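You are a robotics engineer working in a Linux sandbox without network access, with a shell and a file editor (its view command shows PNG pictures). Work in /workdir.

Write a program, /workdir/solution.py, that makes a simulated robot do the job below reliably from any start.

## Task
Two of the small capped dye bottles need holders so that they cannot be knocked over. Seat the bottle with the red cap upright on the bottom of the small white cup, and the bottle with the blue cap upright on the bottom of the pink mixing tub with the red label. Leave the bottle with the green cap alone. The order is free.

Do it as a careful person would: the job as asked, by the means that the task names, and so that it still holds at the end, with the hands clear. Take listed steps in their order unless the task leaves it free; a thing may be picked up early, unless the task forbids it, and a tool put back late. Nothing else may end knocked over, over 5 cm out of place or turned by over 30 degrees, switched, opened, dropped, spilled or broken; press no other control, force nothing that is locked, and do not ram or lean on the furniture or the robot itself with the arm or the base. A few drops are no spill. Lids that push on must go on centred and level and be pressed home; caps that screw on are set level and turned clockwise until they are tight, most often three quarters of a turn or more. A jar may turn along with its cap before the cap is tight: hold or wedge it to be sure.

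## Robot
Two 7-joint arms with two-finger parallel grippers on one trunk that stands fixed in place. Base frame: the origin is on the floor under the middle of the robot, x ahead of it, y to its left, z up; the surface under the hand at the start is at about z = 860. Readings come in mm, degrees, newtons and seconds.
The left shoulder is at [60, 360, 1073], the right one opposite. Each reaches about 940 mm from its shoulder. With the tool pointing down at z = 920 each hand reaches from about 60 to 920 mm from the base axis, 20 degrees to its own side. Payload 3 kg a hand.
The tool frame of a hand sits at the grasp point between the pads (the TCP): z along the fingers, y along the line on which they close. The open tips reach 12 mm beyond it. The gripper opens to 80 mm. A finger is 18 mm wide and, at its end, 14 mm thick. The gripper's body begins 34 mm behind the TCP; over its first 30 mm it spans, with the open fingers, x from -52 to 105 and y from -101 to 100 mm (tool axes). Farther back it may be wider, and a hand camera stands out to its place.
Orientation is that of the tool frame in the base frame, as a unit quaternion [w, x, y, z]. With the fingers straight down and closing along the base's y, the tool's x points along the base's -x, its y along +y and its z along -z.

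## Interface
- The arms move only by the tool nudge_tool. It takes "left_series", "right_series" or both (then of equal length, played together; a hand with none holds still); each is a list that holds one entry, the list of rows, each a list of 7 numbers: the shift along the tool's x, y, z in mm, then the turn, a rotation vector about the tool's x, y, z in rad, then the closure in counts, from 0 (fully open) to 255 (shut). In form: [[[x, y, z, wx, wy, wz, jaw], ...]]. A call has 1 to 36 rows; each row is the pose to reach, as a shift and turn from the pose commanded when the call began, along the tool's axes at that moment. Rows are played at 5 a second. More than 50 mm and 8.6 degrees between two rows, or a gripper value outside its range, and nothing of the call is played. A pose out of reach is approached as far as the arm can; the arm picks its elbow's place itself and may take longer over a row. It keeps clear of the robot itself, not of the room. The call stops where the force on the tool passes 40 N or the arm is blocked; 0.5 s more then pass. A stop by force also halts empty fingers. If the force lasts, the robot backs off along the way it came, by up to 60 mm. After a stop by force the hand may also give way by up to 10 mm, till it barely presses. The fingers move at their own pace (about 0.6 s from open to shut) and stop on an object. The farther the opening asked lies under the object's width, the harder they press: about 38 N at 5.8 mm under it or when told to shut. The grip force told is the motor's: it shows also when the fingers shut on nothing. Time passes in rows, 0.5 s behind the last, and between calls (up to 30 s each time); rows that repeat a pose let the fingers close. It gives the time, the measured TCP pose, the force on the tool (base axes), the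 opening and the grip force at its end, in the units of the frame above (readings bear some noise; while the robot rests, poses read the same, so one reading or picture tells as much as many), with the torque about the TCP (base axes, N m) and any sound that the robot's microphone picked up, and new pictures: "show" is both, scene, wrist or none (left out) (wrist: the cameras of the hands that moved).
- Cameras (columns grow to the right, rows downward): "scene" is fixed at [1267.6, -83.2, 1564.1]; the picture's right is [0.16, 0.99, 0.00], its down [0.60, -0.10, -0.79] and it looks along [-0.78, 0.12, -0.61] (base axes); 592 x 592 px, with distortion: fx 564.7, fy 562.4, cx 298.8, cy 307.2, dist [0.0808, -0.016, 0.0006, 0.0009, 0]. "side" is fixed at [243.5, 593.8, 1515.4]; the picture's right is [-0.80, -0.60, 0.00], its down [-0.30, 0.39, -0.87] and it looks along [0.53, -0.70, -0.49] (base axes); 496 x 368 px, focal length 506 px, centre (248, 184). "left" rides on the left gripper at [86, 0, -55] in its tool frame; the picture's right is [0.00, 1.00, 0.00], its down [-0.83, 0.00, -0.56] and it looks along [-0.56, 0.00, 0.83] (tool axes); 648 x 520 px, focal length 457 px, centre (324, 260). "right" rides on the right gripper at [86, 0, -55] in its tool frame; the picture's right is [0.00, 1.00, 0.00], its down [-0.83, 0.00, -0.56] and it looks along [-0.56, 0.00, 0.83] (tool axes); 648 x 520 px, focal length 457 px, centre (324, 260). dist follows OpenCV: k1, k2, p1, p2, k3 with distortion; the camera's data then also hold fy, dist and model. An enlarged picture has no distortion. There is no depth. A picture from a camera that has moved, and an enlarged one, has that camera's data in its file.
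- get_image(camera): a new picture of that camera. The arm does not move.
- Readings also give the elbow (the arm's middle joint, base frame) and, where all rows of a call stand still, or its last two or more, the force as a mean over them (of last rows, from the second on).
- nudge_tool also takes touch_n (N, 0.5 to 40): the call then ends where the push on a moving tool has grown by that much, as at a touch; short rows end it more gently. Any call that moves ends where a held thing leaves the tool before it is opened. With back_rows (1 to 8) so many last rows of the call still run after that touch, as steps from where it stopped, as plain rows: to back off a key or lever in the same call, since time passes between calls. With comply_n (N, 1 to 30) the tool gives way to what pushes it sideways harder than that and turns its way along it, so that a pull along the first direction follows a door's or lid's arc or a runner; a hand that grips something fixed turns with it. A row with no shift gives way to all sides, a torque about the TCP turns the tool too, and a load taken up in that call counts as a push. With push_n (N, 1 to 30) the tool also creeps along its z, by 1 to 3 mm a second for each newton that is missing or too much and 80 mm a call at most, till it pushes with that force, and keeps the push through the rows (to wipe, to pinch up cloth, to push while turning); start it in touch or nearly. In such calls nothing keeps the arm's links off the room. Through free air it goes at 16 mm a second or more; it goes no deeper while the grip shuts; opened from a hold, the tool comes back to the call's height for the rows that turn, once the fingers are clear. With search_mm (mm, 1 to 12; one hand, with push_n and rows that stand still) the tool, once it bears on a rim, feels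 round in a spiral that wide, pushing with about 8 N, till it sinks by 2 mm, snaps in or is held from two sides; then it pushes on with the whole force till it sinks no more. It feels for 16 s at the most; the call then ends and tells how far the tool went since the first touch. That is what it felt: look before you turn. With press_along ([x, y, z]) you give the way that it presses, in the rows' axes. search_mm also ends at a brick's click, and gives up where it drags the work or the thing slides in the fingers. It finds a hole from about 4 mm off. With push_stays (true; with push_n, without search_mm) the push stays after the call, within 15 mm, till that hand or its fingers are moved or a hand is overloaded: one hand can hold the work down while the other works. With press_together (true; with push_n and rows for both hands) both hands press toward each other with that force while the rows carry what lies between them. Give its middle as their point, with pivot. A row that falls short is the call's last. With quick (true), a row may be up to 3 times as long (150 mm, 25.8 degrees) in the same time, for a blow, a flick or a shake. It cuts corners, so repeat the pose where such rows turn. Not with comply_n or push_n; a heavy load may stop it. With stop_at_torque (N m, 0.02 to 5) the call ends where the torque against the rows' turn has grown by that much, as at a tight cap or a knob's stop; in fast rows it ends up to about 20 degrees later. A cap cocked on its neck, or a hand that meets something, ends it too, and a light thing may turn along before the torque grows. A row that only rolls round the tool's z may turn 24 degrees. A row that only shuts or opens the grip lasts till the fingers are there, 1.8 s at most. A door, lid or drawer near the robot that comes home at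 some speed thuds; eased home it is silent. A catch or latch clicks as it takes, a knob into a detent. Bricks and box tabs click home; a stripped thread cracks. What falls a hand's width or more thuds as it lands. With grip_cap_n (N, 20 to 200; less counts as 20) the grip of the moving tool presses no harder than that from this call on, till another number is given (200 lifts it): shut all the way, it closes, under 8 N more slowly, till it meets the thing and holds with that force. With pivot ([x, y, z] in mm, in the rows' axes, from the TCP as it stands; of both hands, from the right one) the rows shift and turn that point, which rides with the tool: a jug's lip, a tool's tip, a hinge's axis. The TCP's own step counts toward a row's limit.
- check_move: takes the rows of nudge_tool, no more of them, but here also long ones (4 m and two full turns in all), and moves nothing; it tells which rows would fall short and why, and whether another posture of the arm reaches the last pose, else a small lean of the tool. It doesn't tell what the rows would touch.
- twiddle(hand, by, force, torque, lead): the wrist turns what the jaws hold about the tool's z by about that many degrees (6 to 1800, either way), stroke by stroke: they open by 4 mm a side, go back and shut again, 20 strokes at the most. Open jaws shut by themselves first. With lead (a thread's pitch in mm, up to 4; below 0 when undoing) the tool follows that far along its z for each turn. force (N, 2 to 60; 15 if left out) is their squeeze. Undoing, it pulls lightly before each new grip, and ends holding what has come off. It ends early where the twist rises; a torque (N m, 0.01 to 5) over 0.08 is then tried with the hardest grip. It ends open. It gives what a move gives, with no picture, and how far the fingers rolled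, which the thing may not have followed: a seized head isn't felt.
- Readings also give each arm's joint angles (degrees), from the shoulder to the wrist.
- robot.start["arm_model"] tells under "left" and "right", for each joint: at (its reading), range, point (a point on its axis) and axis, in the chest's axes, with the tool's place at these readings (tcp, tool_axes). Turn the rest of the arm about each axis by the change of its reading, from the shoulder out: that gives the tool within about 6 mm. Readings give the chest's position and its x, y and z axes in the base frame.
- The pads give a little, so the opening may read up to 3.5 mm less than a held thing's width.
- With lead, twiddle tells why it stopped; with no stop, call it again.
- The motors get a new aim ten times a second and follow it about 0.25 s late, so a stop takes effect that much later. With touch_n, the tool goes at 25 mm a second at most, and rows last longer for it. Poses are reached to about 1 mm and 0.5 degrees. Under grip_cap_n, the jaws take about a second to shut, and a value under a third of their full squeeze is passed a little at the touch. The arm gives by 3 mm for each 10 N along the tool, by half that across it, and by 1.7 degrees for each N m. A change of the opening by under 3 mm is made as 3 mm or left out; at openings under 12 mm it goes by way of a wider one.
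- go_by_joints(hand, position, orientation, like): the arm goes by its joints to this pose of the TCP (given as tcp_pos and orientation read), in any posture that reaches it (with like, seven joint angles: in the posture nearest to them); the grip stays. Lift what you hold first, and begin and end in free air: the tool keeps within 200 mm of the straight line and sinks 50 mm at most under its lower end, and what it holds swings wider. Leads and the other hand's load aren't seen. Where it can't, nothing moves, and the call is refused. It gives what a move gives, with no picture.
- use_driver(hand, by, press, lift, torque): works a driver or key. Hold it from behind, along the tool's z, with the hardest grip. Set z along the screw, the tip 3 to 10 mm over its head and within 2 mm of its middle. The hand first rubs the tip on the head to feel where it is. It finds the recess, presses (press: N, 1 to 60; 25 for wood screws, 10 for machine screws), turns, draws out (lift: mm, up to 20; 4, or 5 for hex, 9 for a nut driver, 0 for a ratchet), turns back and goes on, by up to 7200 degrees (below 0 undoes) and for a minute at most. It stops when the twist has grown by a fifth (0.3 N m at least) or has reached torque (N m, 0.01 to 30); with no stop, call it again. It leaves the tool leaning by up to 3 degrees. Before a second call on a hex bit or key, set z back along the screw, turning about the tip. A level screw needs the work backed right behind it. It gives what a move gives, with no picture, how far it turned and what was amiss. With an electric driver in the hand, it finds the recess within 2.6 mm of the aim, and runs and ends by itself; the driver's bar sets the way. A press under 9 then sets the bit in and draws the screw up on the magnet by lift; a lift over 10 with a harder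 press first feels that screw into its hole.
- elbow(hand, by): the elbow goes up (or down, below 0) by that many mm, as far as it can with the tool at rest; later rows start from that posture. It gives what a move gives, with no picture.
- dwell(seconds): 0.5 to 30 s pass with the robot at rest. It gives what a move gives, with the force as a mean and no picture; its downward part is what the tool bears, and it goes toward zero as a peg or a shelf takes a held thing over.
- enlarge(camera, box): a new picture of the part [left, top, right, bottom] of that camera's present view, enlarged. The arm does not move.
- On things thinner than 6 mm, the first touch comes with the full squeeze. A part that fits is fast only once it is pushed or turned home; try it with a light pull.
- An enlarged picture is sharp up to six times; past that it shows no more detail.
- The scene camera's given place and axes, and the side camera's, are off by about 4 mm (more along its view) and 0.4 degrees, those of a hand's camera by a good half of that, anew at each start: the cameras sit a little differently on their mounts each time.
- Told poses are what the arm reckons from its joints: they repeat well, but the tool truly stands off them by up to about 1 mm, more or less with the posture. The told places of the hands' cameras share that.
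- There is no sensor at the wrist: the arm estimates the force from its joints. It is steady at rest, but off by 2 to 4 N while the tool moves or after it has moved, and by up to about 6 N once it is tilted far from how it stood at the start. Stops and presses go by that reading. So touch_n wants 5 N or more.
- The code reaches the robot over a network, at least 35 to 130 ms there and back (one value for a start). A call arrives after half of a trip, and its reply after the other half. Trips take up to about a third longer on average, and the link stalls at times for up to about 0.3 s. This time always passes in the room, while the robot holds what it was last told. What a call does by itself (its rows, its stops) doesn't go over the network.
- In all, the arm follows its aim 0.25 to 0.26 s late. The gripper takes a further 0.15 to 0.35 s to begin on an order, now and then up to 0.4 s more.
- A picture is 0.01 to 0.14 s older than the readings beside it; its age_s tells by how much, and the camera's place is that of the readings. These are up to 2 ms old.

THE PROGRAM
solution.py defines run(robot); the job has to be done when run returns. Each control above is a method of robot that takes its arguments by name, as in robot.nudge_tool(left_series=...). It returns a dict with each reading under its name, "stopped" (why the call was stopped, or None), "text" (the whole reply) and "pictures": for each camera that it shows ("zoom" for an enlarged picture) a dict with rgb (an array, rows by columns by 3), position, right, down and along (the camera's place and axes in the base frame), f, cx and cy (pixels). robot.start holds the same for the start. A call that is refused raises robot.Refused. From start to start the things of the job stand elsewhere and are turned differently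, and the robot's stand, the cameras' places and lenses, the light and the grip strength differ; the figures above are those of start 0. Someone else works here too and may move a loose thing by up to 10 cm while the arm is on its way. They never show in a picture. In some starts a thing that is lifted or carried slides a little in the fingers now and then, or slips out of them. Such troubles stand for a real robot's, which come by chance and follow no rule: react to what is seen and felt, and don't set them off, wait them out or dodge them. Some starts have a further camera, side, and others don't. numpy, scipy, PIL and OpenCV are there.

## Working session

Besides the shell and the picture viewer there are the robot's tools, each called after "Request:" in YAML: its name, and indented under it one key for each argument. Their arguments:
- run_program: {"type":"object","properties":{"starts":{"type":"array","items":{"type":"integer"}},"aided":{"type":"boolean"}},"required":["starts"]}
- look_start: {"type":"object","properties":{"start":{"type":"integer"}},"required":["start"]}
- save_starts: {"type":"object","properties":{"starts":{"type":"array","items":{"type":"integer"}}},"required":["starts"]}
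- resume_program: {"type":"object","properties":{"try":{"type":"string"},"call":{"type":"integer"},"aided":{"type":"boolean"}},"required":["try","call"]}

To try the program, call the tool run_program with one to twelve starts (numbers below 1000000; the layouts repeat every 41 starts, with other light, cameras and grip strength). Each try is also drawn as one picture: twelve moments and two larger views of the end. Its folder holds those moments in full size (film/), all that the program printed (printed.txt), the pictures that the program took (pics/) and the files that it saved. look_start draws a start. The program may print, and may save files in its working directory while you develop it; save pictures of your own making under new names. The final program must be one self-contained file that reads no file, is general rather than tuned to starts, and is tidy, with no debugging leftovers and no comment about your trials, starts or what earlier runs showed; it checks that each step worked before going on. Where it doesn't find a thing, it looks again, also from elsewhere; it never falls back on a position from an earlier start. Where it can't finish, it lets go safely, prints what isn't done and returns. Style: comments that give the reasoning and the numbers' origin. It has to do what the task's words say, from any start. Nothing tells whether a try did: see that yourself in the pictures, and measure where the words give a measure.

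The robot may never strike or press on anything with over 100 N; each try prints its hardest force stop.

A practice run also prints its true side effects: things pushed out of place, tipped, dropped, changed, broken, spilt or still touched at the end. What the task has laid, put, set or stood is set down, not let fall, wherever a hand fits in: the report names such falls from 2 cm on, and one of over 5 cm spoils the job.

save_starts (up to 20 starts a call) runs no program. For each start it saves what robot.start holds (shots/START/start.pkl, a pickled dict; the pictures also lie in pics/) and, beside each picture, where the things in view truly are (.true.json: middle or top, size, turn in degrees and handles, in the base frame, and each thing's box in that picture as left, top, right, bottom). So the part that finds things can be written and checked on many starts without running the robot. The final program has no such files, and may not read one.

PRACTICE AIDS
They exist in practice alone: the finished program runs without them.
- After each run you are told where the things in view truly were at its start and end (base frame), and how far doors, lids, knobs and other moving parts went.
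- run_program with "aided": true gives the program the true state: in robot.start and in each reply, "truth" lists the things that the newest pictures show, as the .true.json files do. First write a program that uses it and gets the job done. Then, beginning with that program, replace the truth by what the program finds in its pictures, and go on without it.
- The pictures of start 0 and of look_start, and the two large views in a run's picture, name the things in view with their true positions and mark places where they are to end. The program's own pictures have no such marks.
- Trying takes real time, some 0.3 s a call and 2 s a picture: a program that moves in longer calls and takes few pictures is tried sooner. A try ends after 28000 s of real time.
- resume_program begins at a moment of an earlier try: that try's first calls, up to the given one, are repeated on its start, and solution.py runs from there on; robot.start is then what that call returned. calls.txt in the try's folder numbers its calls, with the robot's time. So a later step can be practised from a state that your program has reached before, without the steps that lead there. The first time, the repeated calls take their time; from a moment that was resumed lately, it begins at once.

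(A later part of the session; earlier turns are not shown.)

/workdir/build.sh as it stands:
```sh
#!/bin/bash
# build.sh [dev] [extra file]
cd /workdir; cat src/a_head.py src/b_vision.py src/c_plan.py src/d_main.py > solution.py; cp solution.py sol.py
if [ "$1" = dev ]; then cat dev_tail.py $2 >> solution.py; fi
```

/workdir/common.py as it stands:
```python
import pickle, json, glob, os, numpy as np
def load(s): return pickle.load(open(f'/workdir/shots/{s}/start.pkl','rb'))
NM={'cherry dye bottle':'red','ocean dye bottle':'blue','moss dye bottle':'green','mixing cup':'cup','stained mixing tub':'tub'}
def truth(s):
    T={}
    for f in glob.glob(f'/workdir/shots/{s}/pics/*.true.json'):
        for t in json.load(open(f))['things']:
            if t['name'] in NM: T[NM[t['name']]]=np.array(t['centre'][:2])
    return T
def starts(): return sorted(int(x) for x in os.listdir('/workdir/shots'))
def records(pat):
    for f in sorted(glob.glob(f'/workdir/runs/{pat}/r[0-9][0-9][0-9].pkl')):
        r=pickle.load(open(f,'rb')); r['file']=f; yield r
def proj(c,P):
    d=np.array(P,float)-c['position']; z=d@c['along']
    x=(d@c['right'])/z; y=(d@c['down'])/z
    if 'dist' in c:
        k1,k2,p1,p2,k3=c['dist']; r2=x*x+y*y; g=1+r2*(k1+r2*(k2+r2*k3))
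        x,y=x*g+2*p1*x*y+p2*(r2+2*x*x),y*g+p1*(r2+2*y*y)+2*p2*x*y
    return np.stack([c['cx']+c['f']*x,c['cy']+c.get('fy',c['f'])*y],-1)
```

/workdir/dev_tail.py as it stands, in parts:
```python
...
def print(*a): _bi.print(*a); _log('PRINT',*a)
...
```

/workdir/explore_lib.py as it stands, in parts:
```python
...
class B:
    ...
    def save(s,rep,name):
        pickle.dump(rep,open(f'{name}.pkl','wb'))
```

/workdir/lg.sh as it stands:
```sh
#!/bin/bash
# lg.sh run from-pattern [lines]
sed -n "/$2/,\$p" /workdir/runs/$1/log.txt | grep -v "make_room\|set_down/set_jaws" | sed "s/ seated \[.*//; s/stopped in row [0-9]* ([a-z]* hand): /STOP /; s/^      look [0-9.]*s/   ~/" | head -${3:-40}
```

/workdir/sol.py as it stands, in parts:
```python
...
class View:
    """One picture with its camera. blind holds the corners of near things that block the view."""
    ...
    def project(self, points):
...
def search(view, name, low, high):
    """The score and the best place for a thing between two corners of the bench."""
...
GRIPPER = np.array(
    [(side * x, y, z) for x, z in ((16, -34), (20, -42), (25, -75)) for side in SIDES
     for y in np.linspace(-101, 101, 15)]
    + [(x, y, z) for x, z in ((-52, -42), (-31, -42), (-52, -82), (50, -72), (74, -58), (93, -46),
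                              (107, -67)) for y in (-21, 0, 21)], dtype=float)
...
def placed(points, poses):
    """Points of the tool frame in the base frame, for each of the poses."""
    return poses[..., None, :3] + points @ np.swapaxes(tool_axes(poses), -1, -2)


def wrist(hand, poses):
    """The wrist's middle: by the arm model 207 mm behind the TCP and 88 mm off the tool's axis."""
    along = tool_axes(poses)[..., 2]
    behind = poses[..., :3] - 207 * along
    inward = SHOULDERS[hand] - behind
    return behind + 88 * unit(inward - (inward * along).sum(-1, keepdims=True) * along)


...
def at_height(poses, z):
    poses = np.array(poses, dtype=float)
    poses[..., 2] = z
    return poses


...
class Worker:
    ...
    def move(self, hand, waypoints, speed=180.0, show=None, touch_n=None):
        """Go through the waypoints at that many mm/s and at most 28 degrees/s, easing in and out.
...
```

```bash
cd /workdir && for s in 49 50 51 52 53 54 55 56; do echo "== $s: $(grep "MOVE\|left the tool\|DROP" runs/012_start$s/log.txt | awk '/MOVE/{printf "| %s %s %s/%s ",substr($2,1,1),$3,$8,$10} /left the tool/{printf "X(%s z%s) ",$4,$8} /DROP/{printf "D "}')"; done; ./lg.sh 012_start54 "MOVE blue lay" 60 | cut -c1-200
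```

```text
== 49: | r seat 72/6 X(pick/rise z1004,) | r seat 72/6 D | r seat 72/6 | b seat 77/0 D | b seat 77/0 D | b seat 78/3 
== 50: | r seat 72/12 D | r seat 72/15 X(pick/rise z985,) | r seat 72/15 | b seat 78/24 D | b seat 78/21 D | b lay 25/104 | b stand 72/55 X(pick/rise/rise z939,) | b stand 72/55 X(pick/rise/rise z989,) | b stand 72/55 X(pick/rise/rise z1008,) | b stand 72/55 | b seat 78/24 
== 51: | r seat 72/0 X(pick/rise z1039,) | r seat 72/0 D | r seat 72/0 | b stand 72/25 D | b seat 78/6 D | b lay 25/114 | b stand 72/55 | b seat 77/0 
== 52: | r seat 72/0 D | r seat 72/0 X(pick/rise z1038,) | r seat 72/0 | b seat 77/0 X(pick/rise z1014,) | b lay 25/114 | b stand 72/55 | b stand 44/-65 | b stand 72/55 | b stand 72/-65 | b seat 77/0 D | b seat 77/0 
== 53: | r seat 72/0 D | r seat 72/0 D | r seat 72/0 | b seat 77/0 D | b seat 77/0 D | b seat 77/0 
== 54: | r seat 72/0 D | r seat 72/0 D | r seat 72/0 | b seat 77/0 D | b lay 25/104 | b stand 72/55 | b stand 72/55 | b stand 72/55 X(pick/rise/rise z993,) | b stand 72/65 | b stand 72/65 X(pick/rise/rise z964,) | b stand 44/-65 | b seat 77/0 D | b seat 77/0 
== 55: | r seat 72/12 D | r seat 72/12 D | r seat 72/12 X(pick/rise/rise z1015,) | r seat 72/12 | b seat 78/9 D | b seat 78/9 D 
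== 56: | r seat 72/0 D | r stand 72/-65 | r seat 72/0 D | r seat 72/0 | b seat 78/3 D | b seat 78/3 D | b seat 78/3 
MOVE blue lay right cost 20 st 25 ang 104 skew 0 [798, 2, 879, 20, 10] [629, 31, 879, 30, 10] 1.9s
 139.5 n42 r17 pick right [798, 2, 944, 21, 10] w48.1 F-0.4 
   ~ blue e6.6/4
 144.0 n43 r18 pick right [797, 2, 878, 20, 10] w48.1 F0.3 
   ~ 
 145.5 n44 r- pick/set_jaws right [797, 2, 878, 20, 10] w32.1 F0.3 
 149.1 n45 r19 pick/rise/rise right [789, -1, 1075, 20, 10] w31.5 F-3.7 
   ~ HOLD st 24.9 x -0.8 ang 104.0, err [7.2, 3.1, 0.9] tilt 94/95
 151.9 n46 r20 carry right [628, 31, 1075, 30, 10] w31.2 F-1.1 
   ~ HOLD st 24.9 x -0.8 ang 104.0, err [6.9, 5.4, 1.7] tilt 94/95
 157.3 n47 r- set_down right [629, 31, 982, 30, 10] w31.2 F-2.0 
 162.1 n48 r- set_down right [628, 31, 890, 30, 10] w30.8 F-3.4 
 164.5 n49 r- set_down right [628, 32, 880, 30, 10] w30.8 F-0.1 STOP the force on the tool changed
 170.4 n51 r21 set_down/rise/rise right [628, 31, 1075, 30, 10] w47.9 F-3.5 
   ~ blue e3.1/5 NEW[640, 39] lying 25
MOVE blue stand left cost 29 st 72 ang 55 skew 0 [669, 53, 877, 25, -39] [641, 42, 934, -29, 55] 2.7s
 182.8 n53 r22 pick left [670, 54, 942, 25, -39] w39.3 F-1.4 
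   ~ blue e1.3/3
 187.3 n54 r23 pick left [668, 53, 877, 26, -39] w39.3 F0.7 
   ~ blue e1.1/2
 188.8 n55 r- pick/set_jaws left [668, 53, 877, 26, -39] w25.3 F0.8 
 192.4 n56 r24 pick/rise/rise left [668, 52, 1075, 26, -39] w24.3 F-1.7 
   ~ HOLD st 71.8 x 2.6 ang 55.0, err [2.8, 2.1, 1.2] tilt 94/94
 198.4 n57 r25 carry left [638, 43, 1075, -29, 55] w24.3 F-1.6 
   ~ HOLD st 71.8 x 2.6 ang 55.0, err [-0.7, 1.1, 3.4] tilt 0/1
 205.2 n58 r- set_down left [639, 43, 946, -28, 55] w24.3 F-1.9 
 207.2 n59 r- set_down left [640, 42, 938, -29, 55] w24.3 F-1.8 
PRINT Setback with the blue bottle: the left hand fell short (out of reach).
 210.1 n60 r- withdraw/rise/rise left [640, 42, 1075, -29, 55] w24.3 F-3.9 
 215.1 n61 r- withdraw left [668, 53, 1075, 26, -39] w22.8 F-2.7 
 219.9 n62 r- withdraw/set_down left [667, 52, 983, 26, -39] w22.8 F-1.2 
 224.7 n63 r- withdraw/set_down left [668, 53, 888, 26, -39] w22.8 F-0.7 
 227.0 n64 r- withdraw/set_down left [667, 53, 881, 26, -39] w22.8 F0.2 STOP the force on the tool changed 
 232.8 n66 r26 withdraw/set_down/rise/rise left [666, 52, 1075, 26, -39] w39.7 F-0.3 
   ~ blue e2.2/4 NEW[636, 36] lying 28
MOVE blue stand left cost 29 st 72 ang 55 skew 0 [664, 51, 877, 28, -39] [641, 42, 934, -29, 55] 2.7s
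 237.9 n67 r27 pick left [665, 52, 941, 28, -39] w39.7 F-0.2 
   ~ blue e2.3/3
 242.1 n68 r28 pick left [664, 52, 878, 28, -39] w39.7 F0.2 
   ~ blue e1.8/2
 244.0 n69 r- pick/set_jaws left [664, 52, 878, 28, -39] w24.7 F0.1 
 247.6 n70 r29 pick/rise/rise left [664, 52, 1075, 29, -39] w24.7 F-1.3 
   ~ HOLD st 72.5 x 3.2 ang 55.0, err [1.3, 1.9, -0.2] tilt 94/95
 252.9 n71 r30 carry left [638, 42, 1076, -29, 55] w24.7 F-2.3 
   ~ HOLD st 72.5 x 3.2 ang 55.0, err [0.5, 1.3, 2.3] tilt 0/1
 259.7 n72 r- set_down left [639, 44, 946, -29, 55] w24.5 F-2.4 
 261.9 n73 r- set_down left [639, 42, 937, -29, 55] w24.5 F-0.2 
PRINT Setback with the blue bottle: the left hand fell short (out of reach).
 264.7 n74 r- withdraw/rise/rise left [639, 42, 1074, -29, 55] w22.8 F-3.0 
 269.8 n75 r- withdraw left [665, 51, 1075, 28, -39] w22.8 F-0.6 
 274.6 n76 r- withdraw/set_down left [665, 52, 982, 29, -39] w22.8 F-1.7 
 279.4 n77 r- withdraw/set_down left [664, 51, 890, 29, -39] w22.8 F-0.9 
 281.8 n78 r- withdraw/set_down left [665, 51, 881, 28, -39] w22.6 F0.3 STOP the force on the tool changed 
 287.6 n80 r31 withdraw/set_down/rise/rise left [665, 52, 1075, 28, -39] w39.5 F-1.9 
   ~ blue e1.8/4 NEW[634, 33] lying 30
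MOVE blue stand left cost 29 st 72 ang 55 skew 0 [662, 49, 877, 30, -39] [641, -8, 934, -32, 55] 2.7s
 292.6 n81 r32 pick left [662, 49, 942, 30, -39] w39.5 F-1.2 
   ~ blue e1.5/3
 297.0 n82 r33 pick left [662, 49, 876, 30, -39] w39.5 F-0.4 
   ~ blue e1.8/2
```

```bash
cd /workdir && ls runs/012_start54 | head -8; sed -n '58,62p' runs/012_start54/calls.txt | cut -c1-400; python - <<'EOF'
import re,glob,collections
W=collections.defaultdict(list)
for f in glob.glob('runs/0{08,09,11,12}_*/log.txt')+[x for n in('008','009','011','012') for x in glob.glob(f'runs/{n}_*/log.txt')]:
    cur=None;w=None
    L=open(f).read().split('\n')
    for i,l in enumerate(L):
        if l.startswith('MOVE'):
            t=l.split(); cur=(t[2],int(t[7]), abs(int(float(t[9]))) if t[2]!='seat' else 0)
        if ' pick/set_jaws' in l:
            w=float(re.search(r' w([\d.]+)',l).group(1)); x='left the tool' in L[i+1]
            W[cur].append(f"{w}{'X' if x else ''}")
for k in sorted(W): print(k,len(W[k]),' '.join(sorted(W[k])))
EOF
python - <<'EOF'
import pickle,numpy as np
from PIL import Image
ims=[]
for n in (22,23,24,25):
    r=pickle.load(open(f'/workdir/runs/012_start54/r{n:03d}.pkl','rb')); ims.append(r['pictures']['left']['rgb'])
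Image.fromarray(np.vstack([np.hstack(ims[:2]),np.hstack(ims[2:])])).save('/workdir/view/t.png')
EOF
```

```text
calls.txt
film
film.png
log.txt
pics
printed.txt
r001.pkl
r002.pkl
58 177.9 s check_move
59 182.8 s nudge_tool
60 187.3 s nudge_tool
61 188.8 s nudge_tool
62 192.4 s nudge_tool
('lay', 25, 104) 2 31.2 32.1
('lay', 25, 114) 2 30.0 31.9
('seat', 72, 0) 55 22.3 22.5 22.5X 22.6 22.6 22.8 23.1 23.1 23.3 23.4 23.4 23.4 23.5 23.6 23.6 23.6 23.7 23.8 23.8 23.8 23.9 23.9 23.9 24.0 24.0 24.1 24.3 24.4 24.6 25.0 25.0X 25.1 25.1X 25.2 25.2 25.2X 25.2X 25.2X 25.3 25.5 25.5 25.5 25.5 25.5 25.5X 25.6 25.6 25.7 25.8 25.8 25.9 25.9 26.0 26.2 26.3X
('seat', 77, 0) 29 21.6 21.9 22.0 22.0 22.1 22.2 22.3 22.4 22.4X 22.6 22.8 22.8 22.8 22.9 23.2 23.4 23.5 23.5 23.5 23.6 23.6 23.8 23.8X 23.9 23.9 23.9 23.9 24.1 24.2
('seat', 78, 0) 25 21.6 21.9 21.9 22.0 22.0 22.1 22.7 22.9 22.9 22.9 23.0 23.0 23.0 23.2 23.6 23.8 23.8 23.9 24.1 24.1X 24.1X 24.2 24.3 24.5 24.6
('stand', 44, 65) 1 31.4
('stand', 72, 25) 1 25.6
('stand', 72, 30) 2 23.5 23.5
('stand', 72, 54) 1 24.2
('stand', 72, 55) 12 23.1 24.4X 24.7 24.7 24.9X 25.2X 25.3 25.3X 25.4X 25.5X 25.6 25.6X
('stand', 72, 65) 4 24.1 24.9 24.9 25.1X
```

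View /workdir/view/t.png

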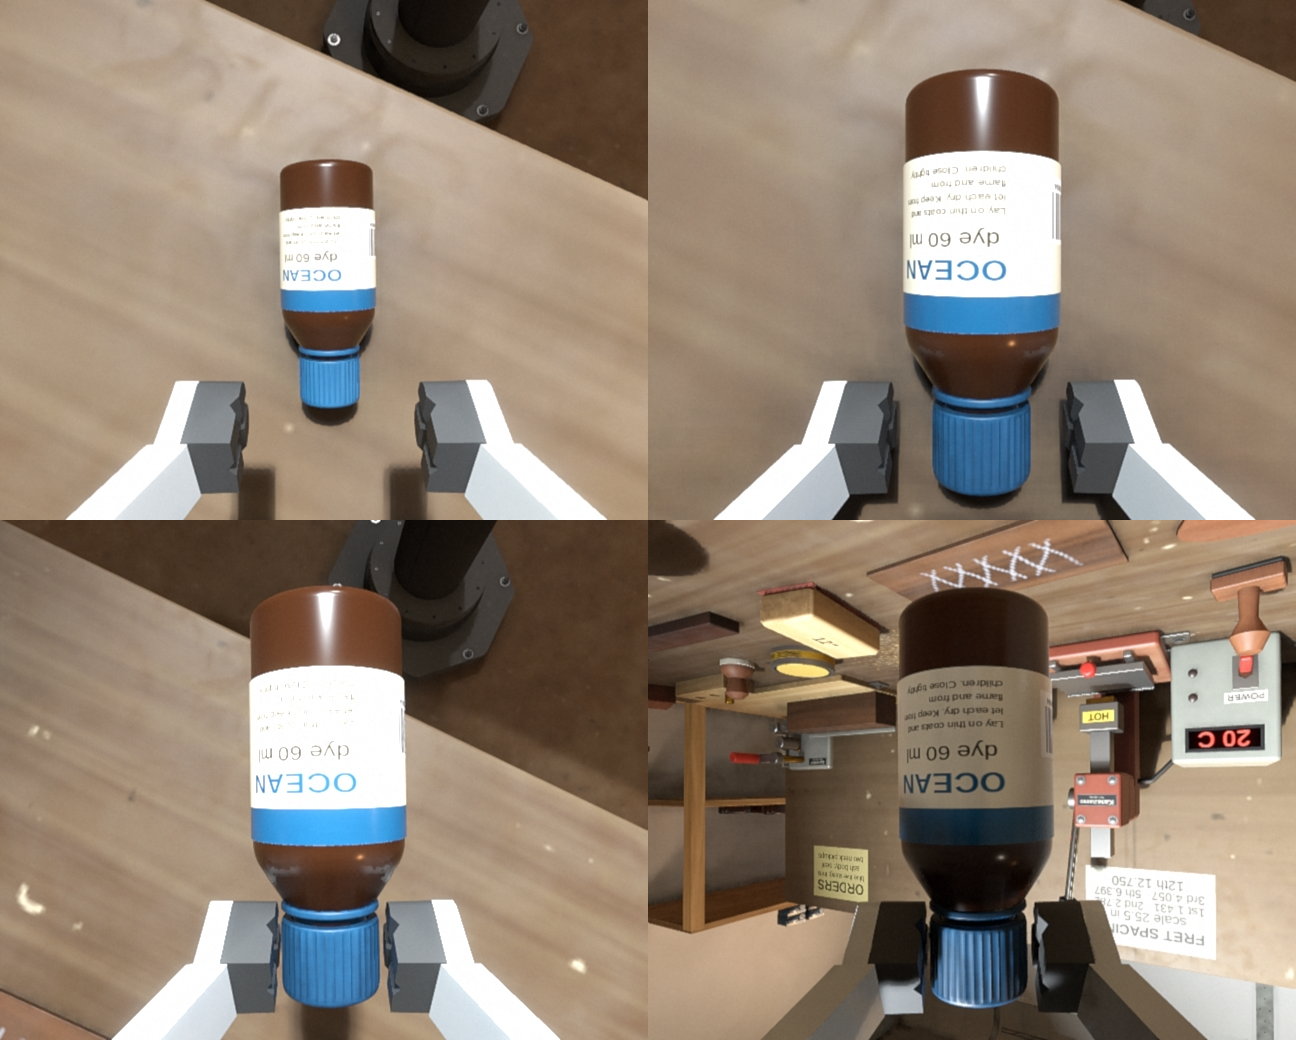

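```bash
cd /workdir && ./lg.sh 012_start52 "MOVE blue lay" 42 | cut -c1-200; python - <<'EOF'
import pickle,glob,re
for f in sorted(glob.glob('/workdir/runs/012_start50/r*.pkl')):
    r=pickle.load(open(f,'rb')); t=r['all'].get('tub'); 
    s=(t['centre'],t['yaw']) if t else None
    if s!=globals().get('last'): print(f[-8:],r['time_s'],s)
    last=s
EOF
```

```text
MOVE blue lay right cost 39 st 25 ang 114 skew 0 [799, -226, 878, -54, 20] [664, -151, 879, -30, 20] 1.1s
 103.7 n34 r17 pick right [799, -227, 943, -54, 20] w47.9 F-1.3 
   ~ blue e3.8/6
 108.2 n35 r18 pick right [800, -227, 878, -56, 20] w47.9 F-0.7 
   ~ 
 109.7 n36 r- pick/set_jaws right [800, -227, 878, -56, 20] w30.0 F-0.8 
 113.2 n37 r19 pick/rise/rise right [800, -227, 1075, -56, 20] w30.0 F-2.5 
   ~ tub e1.6/3, green e4.0/13, HOLD st 25.0 x -0.2 ang 114.0, err [0.5, -3.8, 0.4] tilt 94/93
 116.1 n38 r20 carry right [664, -151, 1075, -30, 20] w30.0 F-3.5 
   ~ tub e2.9/4, HOLD st 25.0 x -0.2 ang 114.0, err [2.6, -3.5, -0.1] tilt 94/93
 121.7 n39 r- set_down right [664, -151, 983, -30, 20] w30.0 F-2.0 
 126.4 n40 r- set_down right [664, -151, 890, -30, 20] w30.0 F-1.6 
 128.7 n41 r- set_down right [663, -151, 878, -30, 20] w30.0 F1.2 
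 134.7 n43 r21 set_down/rise/rise right [663, -152, 1075, -30, 20] w47.9 F-2.2 
   ~ tub e1.3/4, blue e1.0/3 NEW[678, -158] lying -29
MOVE blue stand right cost 29 st 72 ang 55 skew 0 [706, -174, 877, -29, -39] [677, -161, 934, 18, 55] 1.3s
 140.3 n44 r22 pick right [706, -174, 942, -29, -39] w40.0 F-1.0 
   ~ blue e1.8/3
 143.2 n45 r23 pick right [708, -173, 914, -27, -39] w40.0 F-0.9 STOP the force on the tool changed
PRINT Setback with the blue bottle: the hand met something on its way down.
 146.3 n46 r- withdraw/rise/rise right [696, -177, 1075, -27, -39] w40.0 F-0.8 
   no reach right [707, -173, 877, 153, 29] [680, -156, 934, 78, -65] right hand would fall short: row 7, 8, 9, 10 (row 7: the arm is stretched; short by 3.0 mm and 176.0 degrees; another posture of t
   no reach right [682, -160, 877, 153, 29] [680, -156, 906, 78, -65] right hand would fall short: row 7, 8, 9, 10 (row 7: joint 7 at its end (1 is at the shoulder); short by 1.0 mm and 83.0 degrees; 
MOVE blue stand right cost 51 st 44 ang -65 skew -18 [682, -160, 877, 135, 29] [680, -156, 906, 78, -65] 1.3s
 152.3 n47 r- pick right [688, -167, 1076, 64, -1] w57.1 F-0.8 
 156.8 n48 r24 pick right [682, -160, 941, 135, 29] w57.1 F-1.2 
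   ~ blue e70.3/2 NEW[742, -183] lying 164
PRINT Setback with the blue bottle: things don't stand as they did.
 160.3 n49 r- withdraw/rise/rise right [681, -160, 1075, 135, 29] w57.1 F-1.6 
MOVE blue stand right cost 35 st 72 ang 55 skew 0 [711, -174, 877, 164, -39] [747, -111, 934, 20, 55] 2.3s
 166.9 n50 r25 pick right [711, -174, 942, 164, -39] w40.0 F0.5 
   ~ blue e2.3/5 NEW[679, -156] lying -30
PRINT Setback with the blue bottle: things don't stand as they did.
 170.4 n51 r- withdraw/rise/rise right [711, -174, 1075, 164, -39] w40.0 F-2.1 
MOVE blue stand right cost 39 st 72 ang -65 skew 0 [707, -172, 877, 150, 29] [680, -156, 934, 78, -65] 1.4s
 176.2 n52 r26 pick right [706, -172, 942, 150, 29] w40.0 F-0.9 
   ~ cup e1.5/3, blue e2.8/3
 180.5 n53 r27 pick right [708, -172, 877, 152, 29] w40.0 F0.0 
   ~ blue e2.8/3
 181.8 n54 r- pick/set_jaws right [708, -172, 878, 152, 29] w24.1 F2.7 
 185.3 n55 r28 pick/rise/rise right [709, -173, 1073, 151, 29] w24.1 F-2.2 
   ~ cup e1.5/3, HOLD st 64.2 x -2.2 ang -63.8, err [9.9, -5.7, 0.8] tilt 93/93
r001.pkl 1.9 ([863.0, -31.0, 918.0], -154.0)
r047.pkl 287.9 ([859.0, -33.0, 918.0], -149.0)
```

```bash
cd /workdir && tail -22 runs/012_start50/log.txt | cut -c1-200; grep "n45 " runs/012_start52/log.txt;  python - <<'EOF'
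import pickle,numpy as np,cv2
from PIL import Image
L=lambda n:pickle.load(open(f'/workdir/runs/012_start52/r{n:03d}.pkl','rb'))
ims=[L(22)['pictures']['scene']['rgb'],L(23)['pictures']['right']['rgb'],L(24)['pictures']['right']['rgb'],L(28)['pictures']['right']['rgb']]
ims[0]=ims[0][180:500,60:460]
ims=[cv2.resize(i,(648,520)) for i in ims]
print(L(23)['right_wrist_force'],L(22)['right_wrist_force'],L(23)['stopped'],L(23)['right_joint angles'])
Image.fromarray(np.vstack([np.hstack(ims[:2]),np.hstack(ims[2:])])).save('/workdir/view/t.png')
EOF
```

```text
 258.8 n83 r42 find right [671, -422, 1150, -6, 0] w79.4 F-0.9 
      look 0.6s green e0.4/5, blue e0.4/4 NEW[755, -429] seated ['red']
MOVE blue seat right cost 14 st 78 ang 24 skew 0 [753, -429, 942, -6, 24] [862, -32, 952, 22, 24] 0.2s
 262.0 n84 r43 pick right [754, -430, 1006, -6, 24] w39.4 F0.0 
      look 0.6s blue e0.4/2 seated ['red']
 266.2 n85 r44 pick right [752, -428, 942, -6, 24] w39.4 F0.9 
      look 0.2s blue e2.0/2 seated ['red']
 267.4 n86 r- pick/set_jaws right [752, -428, 942, -6, 24] w22.0 F1.1 
 270.1 n87 r45 pick/rise/rise right [753, -427, 1076, -6, 24] w22.0 F-1.3 
      look 0.2s HOLD st 78.1 x 2.9 ang 24.0, err [1.9, 0.4, 0.3] tilt 0/1 seated ['red']
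 275.1 n88 r46 carry right [856, -34, 1073, 23, 24] w21.6 F-0.6 
      look 0.5s tub e0.6/3, HOLD st 78.1 x 2.9 ang 24.0, err [0.8, 0.5, 1.8] tilt 0/2 seated ['red']
 280.9 n89 r- set_down right [859, -32, 964, 22, 24] w21.6 F0.7 
 283.3 n90 r- set_down right [859, -34, 953, 22, 24] w21.6 F1.3 
 284.7 n91 r- set_down/set_jaws right [859, -34, 953, 22, 24] w28.4 F2.5 
 287.9 n92 r47 set_down/rise/rise right [858, -34, 1075, 22, 24] w31.5 F-2.0 
      look 0.1s tub e0.4/3 seated ['blue', 'red']
 291.8 n93 r48 survey right [523, -282, 1331, 0, 0] w79.9 F-1.1 
      look 0.9s tub e0.4/3, green e0.4/5 seated ['blue']
 295.2 n94 r49 survey left [520, 280, 1330, 0, 0] w80.1 F0.4 
      look 0.7s cup e0.5/4, tub e0.4/3 seated ['blue', 'red']
PRINT Both bottles stand upright in their holders.
 143.2 n45 r23 pick right [708, -173, 914, -27, -39] w40.0 F-0.9 stopped in row 8 (right hand): the force on the tool changed
[-1.1, 0.9, -0.9] [-3.5, 1.7, -1.0] stopped in row 8 (right hand): the force on the tool changed by as much as was asked; the commanded pose now lies on the row's line, as far along as the tool got [9.7, 57.5, -1.3, 52.1, 23.0, 102.8, 34.3]
```

View /workdir/view/t.png

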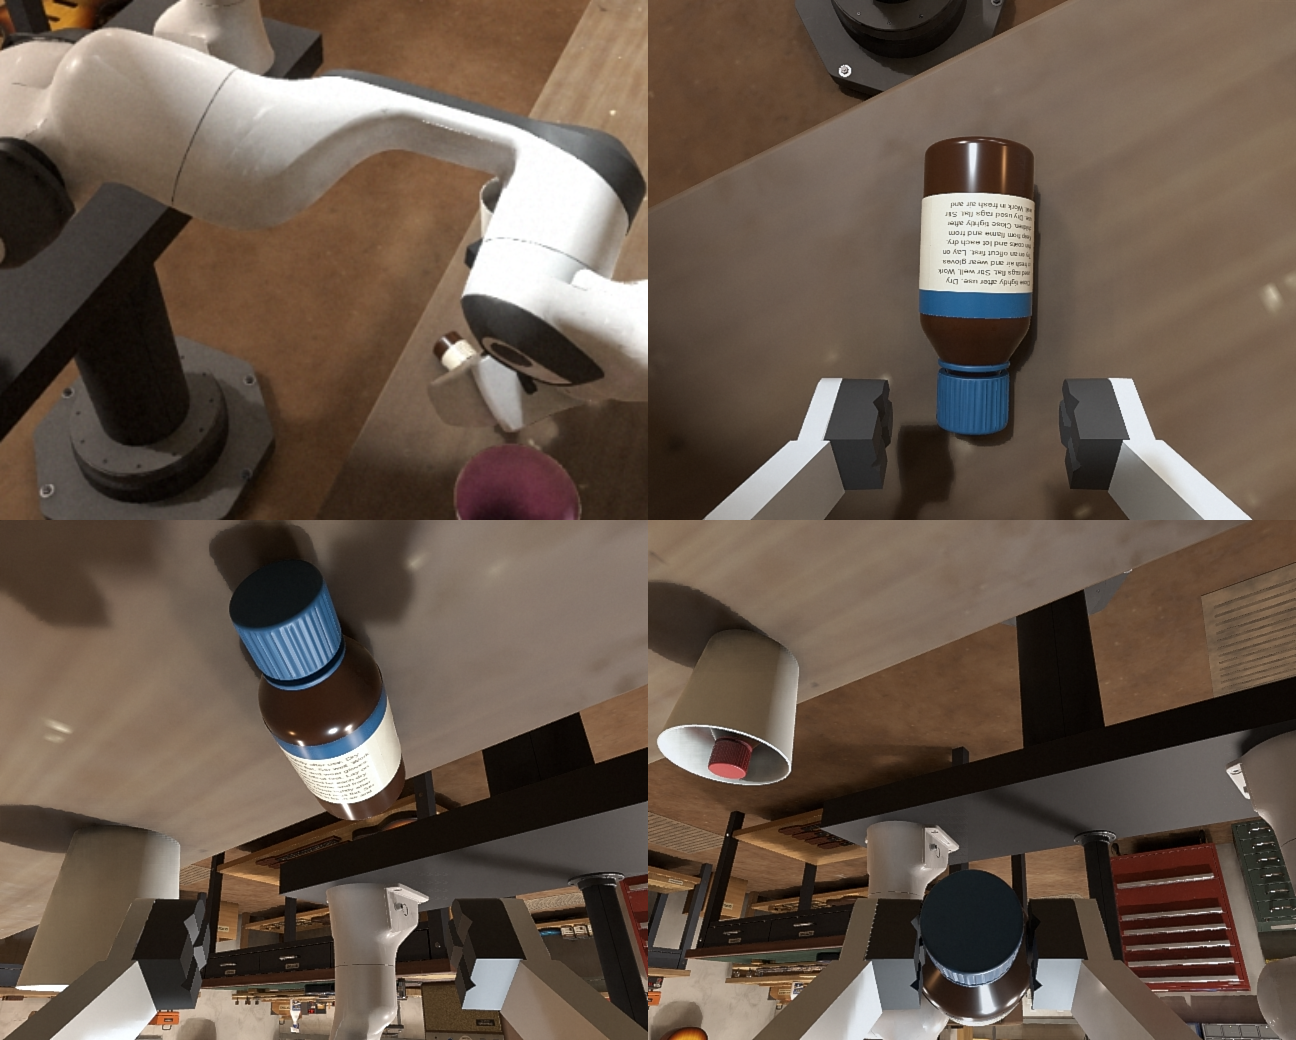

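```bash
cd /workdir && python - <<'EOF'
import pickle,numpy as np,cv2
from PIL import Image
from sol import *
L=lambda n:pickle.load(open(f'/workdir/runs/012_start52/r{n:03d}.pkl','rb'))
pose=np.array([708,-173,914,-27,-39.])
print(wrist('right',pose), L(23)['right_elbow'], placed(GRIPPER,pose)[:,2].min())
r=L(2); print(r['pictures'].keys())
ims=[]
for n,c in ((1,'scene'),(22,'scene'),(22,'side')):
    r=L(n)
    if c not in r['pictures']: c='left'
    p=r['pictures'][c]; im=p['rgb'].copy(); v=View(p)
    q=pose if n==1 else at_height(pose,942)
    for pt in np.vstack([placed(GRIPPER,q),wrist('right',q)]):
        u,w=v.project(pt); cv2.circle(im,(int(u),int(w)),1,(0,255,0),-1)
    ims.append(cv2.resize(im,(int(im.shape[1]*592/im.shape[0]),592)))
Image.fromarray(np.hstack(ims)).save('/workdir/view/t.png')
EOF
```

```text
[ 752.4073496  -263.81831256 1114.93038945] [367.0, -309.0, 1173.0] 913.9154700466012
dict_keys(['scene', 'left'])Traceback (most recent call last):
  File "<stdin>", line 12, in <module>
KeyError: 'left'
```

View /workdir/view/t.png

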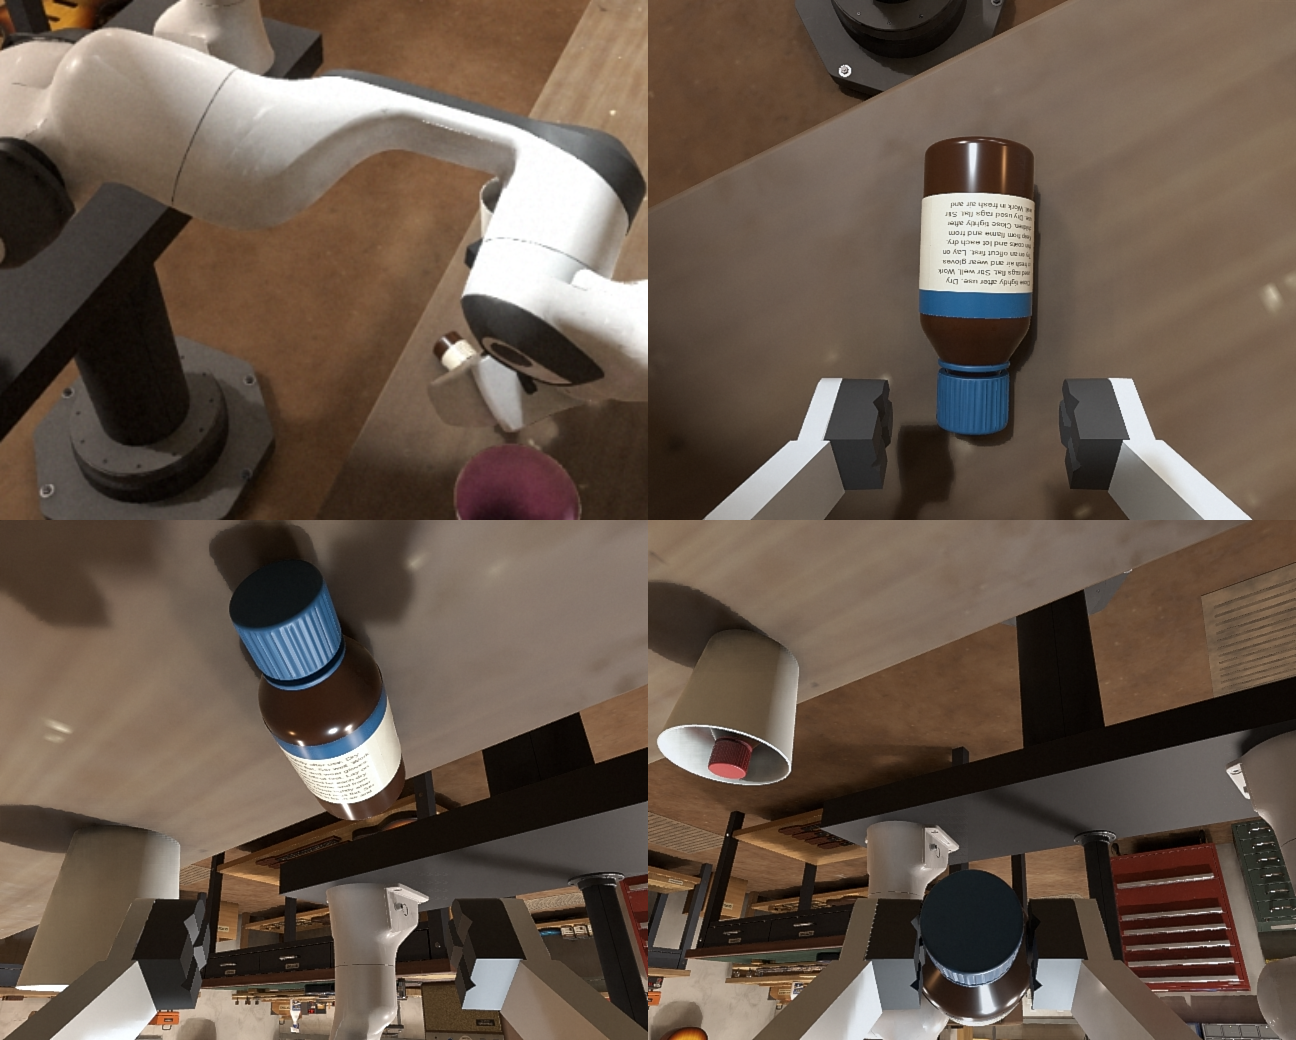

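```bash
cd /workdir && python - <<'EOF'
import pickle,numpy as np,cv2
from PIL import Image
from sol import *
L=lambda n:pickle.load(open(f'/workdir/runs/012_start52/r{n:03d}.pkl','rb'))
pose=np.array([708,-173,914,-27,-39.])
ims=[]
for n,c in ((1,'scene'),(1,'right')):
    r=L(n); p=r['pictures'][c]; im=p['rgb'].copy(); v=View(p)
    for pt in np.vstack([placed(GRIPPER,pose),wrist('right',pose)]):
        u,w=v.project(pt); cv2.circle(im,(int(u),int(w)),1,(0,255,0),-1)
    ims.append(cv2.resize(im,(int(im.shape[1]*592/im.shape[0]),592)))
Image.fromarray(np.hstack(ims)).save('/workdir/view/t.png')
EOF
```

```text
(no output)
```

View /workdir/view/t.png

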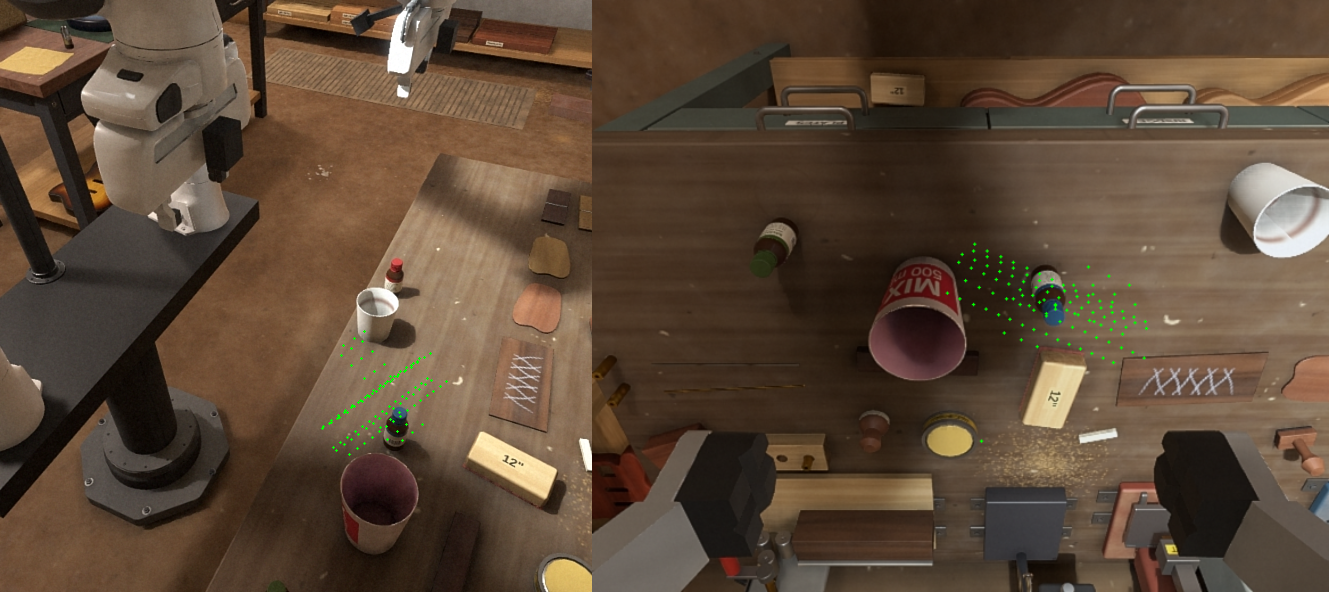

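```bash
cd /workdir && grep -n "205.2\|207.2" runs/012_start54/calls.txt; cat > exp3.py <<'EOF'

def run(robot):
    w=Worker.__new__(Worker); w.robot=robot; w.reading=robot.start; w.yaws={'left':0.,'right':0.}; w.openings={'left':0.,'right':80.}; w.load=None
    p=w.pose('left'); _bi.print(p, w.reading['left_wrist_force'])
    for k in range(2):
        try: w.move('left',np.array([641,42,928,-29,55.]),10,touch_n=5)
        except Setback as e: _bi.print(e)
        _bi.print(w.reading['text'][:700])
SAVE=False
EOF
./build.sh dev exp3.py
```

```text
64:64 205.2 s nudge_tool
65:65 207.2 s nudge_tool
```

Request:
resume_program:
  try: "runs/012_start54"
  call: 64

```text
start 54: the program ran to its end; ended at 209 s after 2 calls; force stops 0; side effects: dye ocean is still touched; picture: runs/013_start54/film.png
truly, at the start (base frame, mm): cherry dye bottle middle [619.0, -52.0, 902.0], turned -168.0 degrees; mixing cup middle [694.0, 382.0, 900.0], turned -66.0 degrees; ocean dye bottle middle [733.0, -19.0, 902.0], turned 3.0 degrees; stained mixing tub middle [656.0, -286.0, 918.0], turned 109.0 degrees
truly, at the end (base frame, mm): cherry dye bottle middle [693.0, 380.0, 906.0], turned -131.0 degrees; mixing cup middle [694.0, 382.0, 900.0], turned -66.0 degrees; ocean dye bottle middle [646.0, 37.0, 903.0], turned -97.0 degrees; stained mixing tub middle [656.0, -286.0, 918.0], turned 109.0 degrees; cherry headstock veneer middle [880.0, 132.0, 862.0], turned -94.0 degrees; frets drawer middle [736.0, -120.0, 740.0], slid to 0.0 (shut 0.0, open 320.0); pencilled walnut plate middle [880.0, -70.0, 862.0], turned -87.0 degrees; bridges drawer middle [736.0, -120.0, 635.0], slid to 0.0 (shut 0.0, open 320.0); maple headstock veneer middle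 [880.0, 302.0, 862.0], turned -85.0 degrees; rubber stamp middle [990.0, 110.0, 894.0], turned -80.0 degrees; nuts drawer middle [736.0, 330.0, 740.0], slid to 0.0 (shut 0.0, open 320.0); radius sanding block middle [885.0, -260.0, 875.0], turned -10.0 degrees; bone nut blank middle [990.0, -180.0, 863.0], turned -75.0 degrees; moss dye bottle middle [650.0, -430.0, 902.0], turned -90.0 degrees; knobs drawer middle [736.0, 330.0, 635.0], slid to 0.0 (shut 0.0, open 320.0)
truly, parts that move: frets drawer slides from 0 (shut) to 320 (open) mm: 0 at the start, 0 to 0 on the way, 0 at the end; bridges drawer slides from 0 (shut) to 320 (open) mm: 0 at the start, 0 to 0 on the way, 0 at the end; nuts drawer slides from 0 (shut) to 320 (open) mm: 0 at the start, 0 to 0 on the way, 0 at the end; knobs drawer slides from 0 (shut) to 320 (open) mm: 0 at the start, 0 to 0 on the way, 0 at the end; bench scale tare button slides from 0 (shut) to 2 (open) mm: -0 at the start, -0 to -0 on the way, -0 at the end; branding press die slides from 0 (shut) to 22 (open) mm: 0 at the start, 0 to 0 on the way, 0 at the end; branding press sliding table slides from 0 (shut) to 140 (open) mm: 0 at the start, 0 to 0 on the way, 0 at the end; branding press switch turns from 0 (shut) to 44 (open) degrees: -0 at the start, -0 to -0 on the way, -0 at the end
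[639.3         43.2        946.7        -28.435874    55.23147296] [3.2, 0.6, -1.9]
time_s: 207.9
left_tcp_pos: [641.1, 41.8, 937.7]
left_orientation: [0.446, 0.222, 0.86, -0.114]
left_wrist_force: [2.9, -0.5, -0.5]
left_moment: [0.0, 0.0, 0.14]
left_width: 24.3
left_gripper_force: 21.7
left_joint angles: [27.3, 28.6, 1.7, 129.6, 0.8, -33.0, -1.5]
left_elbow: [258.1, 255.0, 1310.9]
left hand out of reach, approached as far as the arm can: row 9 (row 9: joint 6 at its end (1 is at the shoulder); short by 3.0 mm and 1.0 degrees)
right_tcp_pos: [420.5, -501.5, 1248.2]
right_orientation: [0.002, -0.003, 1.0, 0.001]
right_wrist_force: [1.5, -2.2, -2.0]
right_moment: [0.29, 0.19, -0.07]
right_width: 47.9
right_gripper_force: 0.1
right_joint angles: [-0.8, -31.7, -15.1, 122.4, -7.
time_s: 209.3
left_tcp_pos: [640.1, 42.0, 937.4]
left_orientation: [0.447, 0.223, 0.859, -0.114]
left_wrist_force: [3.7, 0.7, 1.4]
left_moment: [0.01, -0.16, -0.08]
left_width: 24.3
left_gripper_force: 21.9
left_joint angles: [27.5, 28.6, 1.6, 129.8, 1.0, -33.3, -1.7]
left_elbow: [257.1, 254.8, 1311.0]
right_tcp_pos: [420.4, -501.6, 1248.2]
right_orientation: [0.002, -0.003, 1.0, 0.001]
right_wrist_force: [1.3, -2.2, -2.0]
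right_moment: [0.27, 0.19, -0.03]
right_width: 47.9
right_gripper_force: 0.0
right_joint angles: [-0.8, -31.7, -15.1, 122.4, -7.7, 88.2, -13.8]
right_elbow: [-39.0, -380.0, 1383.9]
left joints allow a turn about the tool's z of: [220.0, -130.0]
chest position: [0.2, 0.1, 1
```

```bash
cd /workdir && python - <<'EOF'
import pickle
r=pickle.load(open('shots/0/start.pkl','rb'))
for j in r['arm_model']['left'] if isinstance(r['arm_model']['left'],list) else r['arm_model']['left'].items(): print(j)
EOF
cat evall.py; sed -n 1,40p evalv.py
```

```text
('at', [2.94, -0.53, -0.02, 88.52, 0.01, 92.01, 2.89])
('range', [[-164.0, 164.0], [-99.0, 99.0], [-164.0, 164.0], [6.0, 174.0], [-164.0, 164.0], [-33.0, 179.0], [-209.0, 119.0]])
('point', [[60.0, 360.0, 0.0], [60.0, 360.0, 0.0], [57.1, 360.1, 316.0], [139.5, 355.9, 316.7], [519.9, 336.6, 412.6], [519.9, 336.6, 412.6], [607.7, 332.0, 305.6]])
('axis', [[0.0, 0.0, -1.0], [0.0513, 0.9987, 0.0], [0.0092, -0.0005, -1.0], [0.0509, 0.9987, 0.0], [-0.9981, 0.0509, -0.035], [0.0509, 0.9987, -0.0002], [0.0, 0.0002, 1.0]])
('slides', [False, False, False, False, False, False, False])
('tcp', [607.7, 332.0, 205.6])
('tool_axes', [[-1.0, 0.0005, 0.0], [0.0005, 1.0, -0.0002], [0.0, -0.0002, -1.0]])
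from common import *
import time, sol, sys
from sol import *
from multiprocessing import Pool
def scen(k):
    rng=np.random.default_rng(k); s=k%30
    T=truth(s); things={n:Place(np.r_[p,860.]) for n,p in T.items()}
    if 'green' not in T: things['green']=Place(np.r_[700,T['tub'][1]-150,860.])
    feet=np.array([p.foot[:2] for p in things.values()]); c=feet.mean(0)
    area=((max(c[0]-40,feet[:,0].min()+25),max(feet[:,1].min()-200,-560)),(min(c[0]+40,feet[:,0].max()-25),min(feet[:,1].max()+200,560)))
    b='red' if rng.random()<.5 else 'blue'
    if b=='blue': del things['red']
    o=things.pop(b).foot
    while True:
        hd=rng.uniform(-180,180); ax=direction(hd,94); m=o+direction(hd+rng.normal()*40,90)*rng.uniform(20,90); m[2]=873.5
        p=Place(m-42*ax,ax)
        th={n:(q if n not in HOLDERS else q) for n,q in things.items()}
        pts=p.foot+np.linspace(5,80,8)[:,None]*ax; rad=np.linspace(17,11,8)
        if all((length((pts-q.foot)[:,:2])-rad).min()>(HOLDERS[n].foot_radius+2 if n in HOLDERS else 18) for n,q in things.items()) and m[0]>feet[:,0].min()-40: break
    return s,b,p,things,area,hd
def one(k):
    s,b,p,things,area,hd=scen(k); t=time.time()
    ms=[]
    for m in plan(p,JOBS[b],things,area):
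        ms.append(m)
        if len(ms)>=3: break
    kind='NONE' if not ms else 'stand' if stands(ms[0].goals[0][1]) else 'lay'
    gap=min((length(((p.foot+np.linspace(5,80,8)[:,None]*p.axis)-q.foot)[:,:2])).min()-(HOLDERS[n].foot_radius if n in HOLDERS else 17.5) for n,q in things.items())
    return k,kind,len(ms),middle(p)[:2].round(),round(hd),round(gap),round(time.time()-t,1),ms[0].cost if ms else 0
if __name__=='__main__':
    with Pool(2) as P: R=P.map(one,range(int(sys.argv[1])))
    for kind in('stand','lay','NONE'): print(kind,sum(r[1]==kind for r in R),'few',sum(r[1]==kind and r[2]<3 for r in R),'tmax',max([r[6] for r in R if r[1]==kind],default=0))
    for r in R:
        if r[1]=='NONE': print(r[0],r[3:6])
from common import *
import sys, time
from multiprocessing import Pool
from explore_lib import rotm
import cv2; cv2.setNumThreads(1)
G={}
exec(open('src/a_head.py').read()+open('src/b_vision.py').read(),G)
def blind(r,h):
    p=np.array(r[h+'_tcp_pos']); R=rotm(r[h+'_orientation']); w=r[h+'_width']/2
    out=[]
    for s in(-1,1):
        out.append(np.array([(x,s*(w+t),z) for x in(-11,11) for t,z in((-2,14),(16,14),(28,-24),(28,-34),(-2,-34))])@R.T+p)
    if 15<2*w<29:
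        a=np.arange(12)*np.pi/6
        out.append(np.vstack([np.c_[20*np.cos(a),20*np.sin(a),0*a+z] for z in(0,-95)])+p)
    return out
_off={}
def offset(f,h):
    import re
    s=int(re.search(r'(?:shot|start)(\d+)',f).group(1))
    if (s,h) not in _off:
        d=load(s); _off[s,h]=G['mount_offset'](d['pictures'][h],np.array(d[h+'_tcp_pos']),rotm(d[h+'_orientation']),d[h+'_width'])
    return _off[s,h]
def view(f,r,cn,cal=True):
    if cn in('left','right'):
        return G['View'](r['pictures'][cn],rotm(r[cn+'_orientation'])@offset(f,cn)*cal,blind(r,cn))
    return G['View'](r['pictures'][cn])
def cases():
    for s in starts():
        d=load(s); T=truth(s)
        for cn in d['pictures']: yield (f'shot{s}',cn,'start',d,T)
    for r in records('00[56]_*'):
        if r['tag'] in('survey','hover','carry'):
            T={n:np.array(t['centre'][:2]) for n,t in r['all'].items() if t['foot_top_z'][0]==860}
            for cn in r['pictures']:
                if cn=='scene' and r['tag']=='survey' or cn in('left','right') : yield (r['file'][14:-4],cn,r['tag'],r,T)
def one(a):
    f,cn,tag,r,T=a
    v=view(f,r,cn)
    out=[]
```

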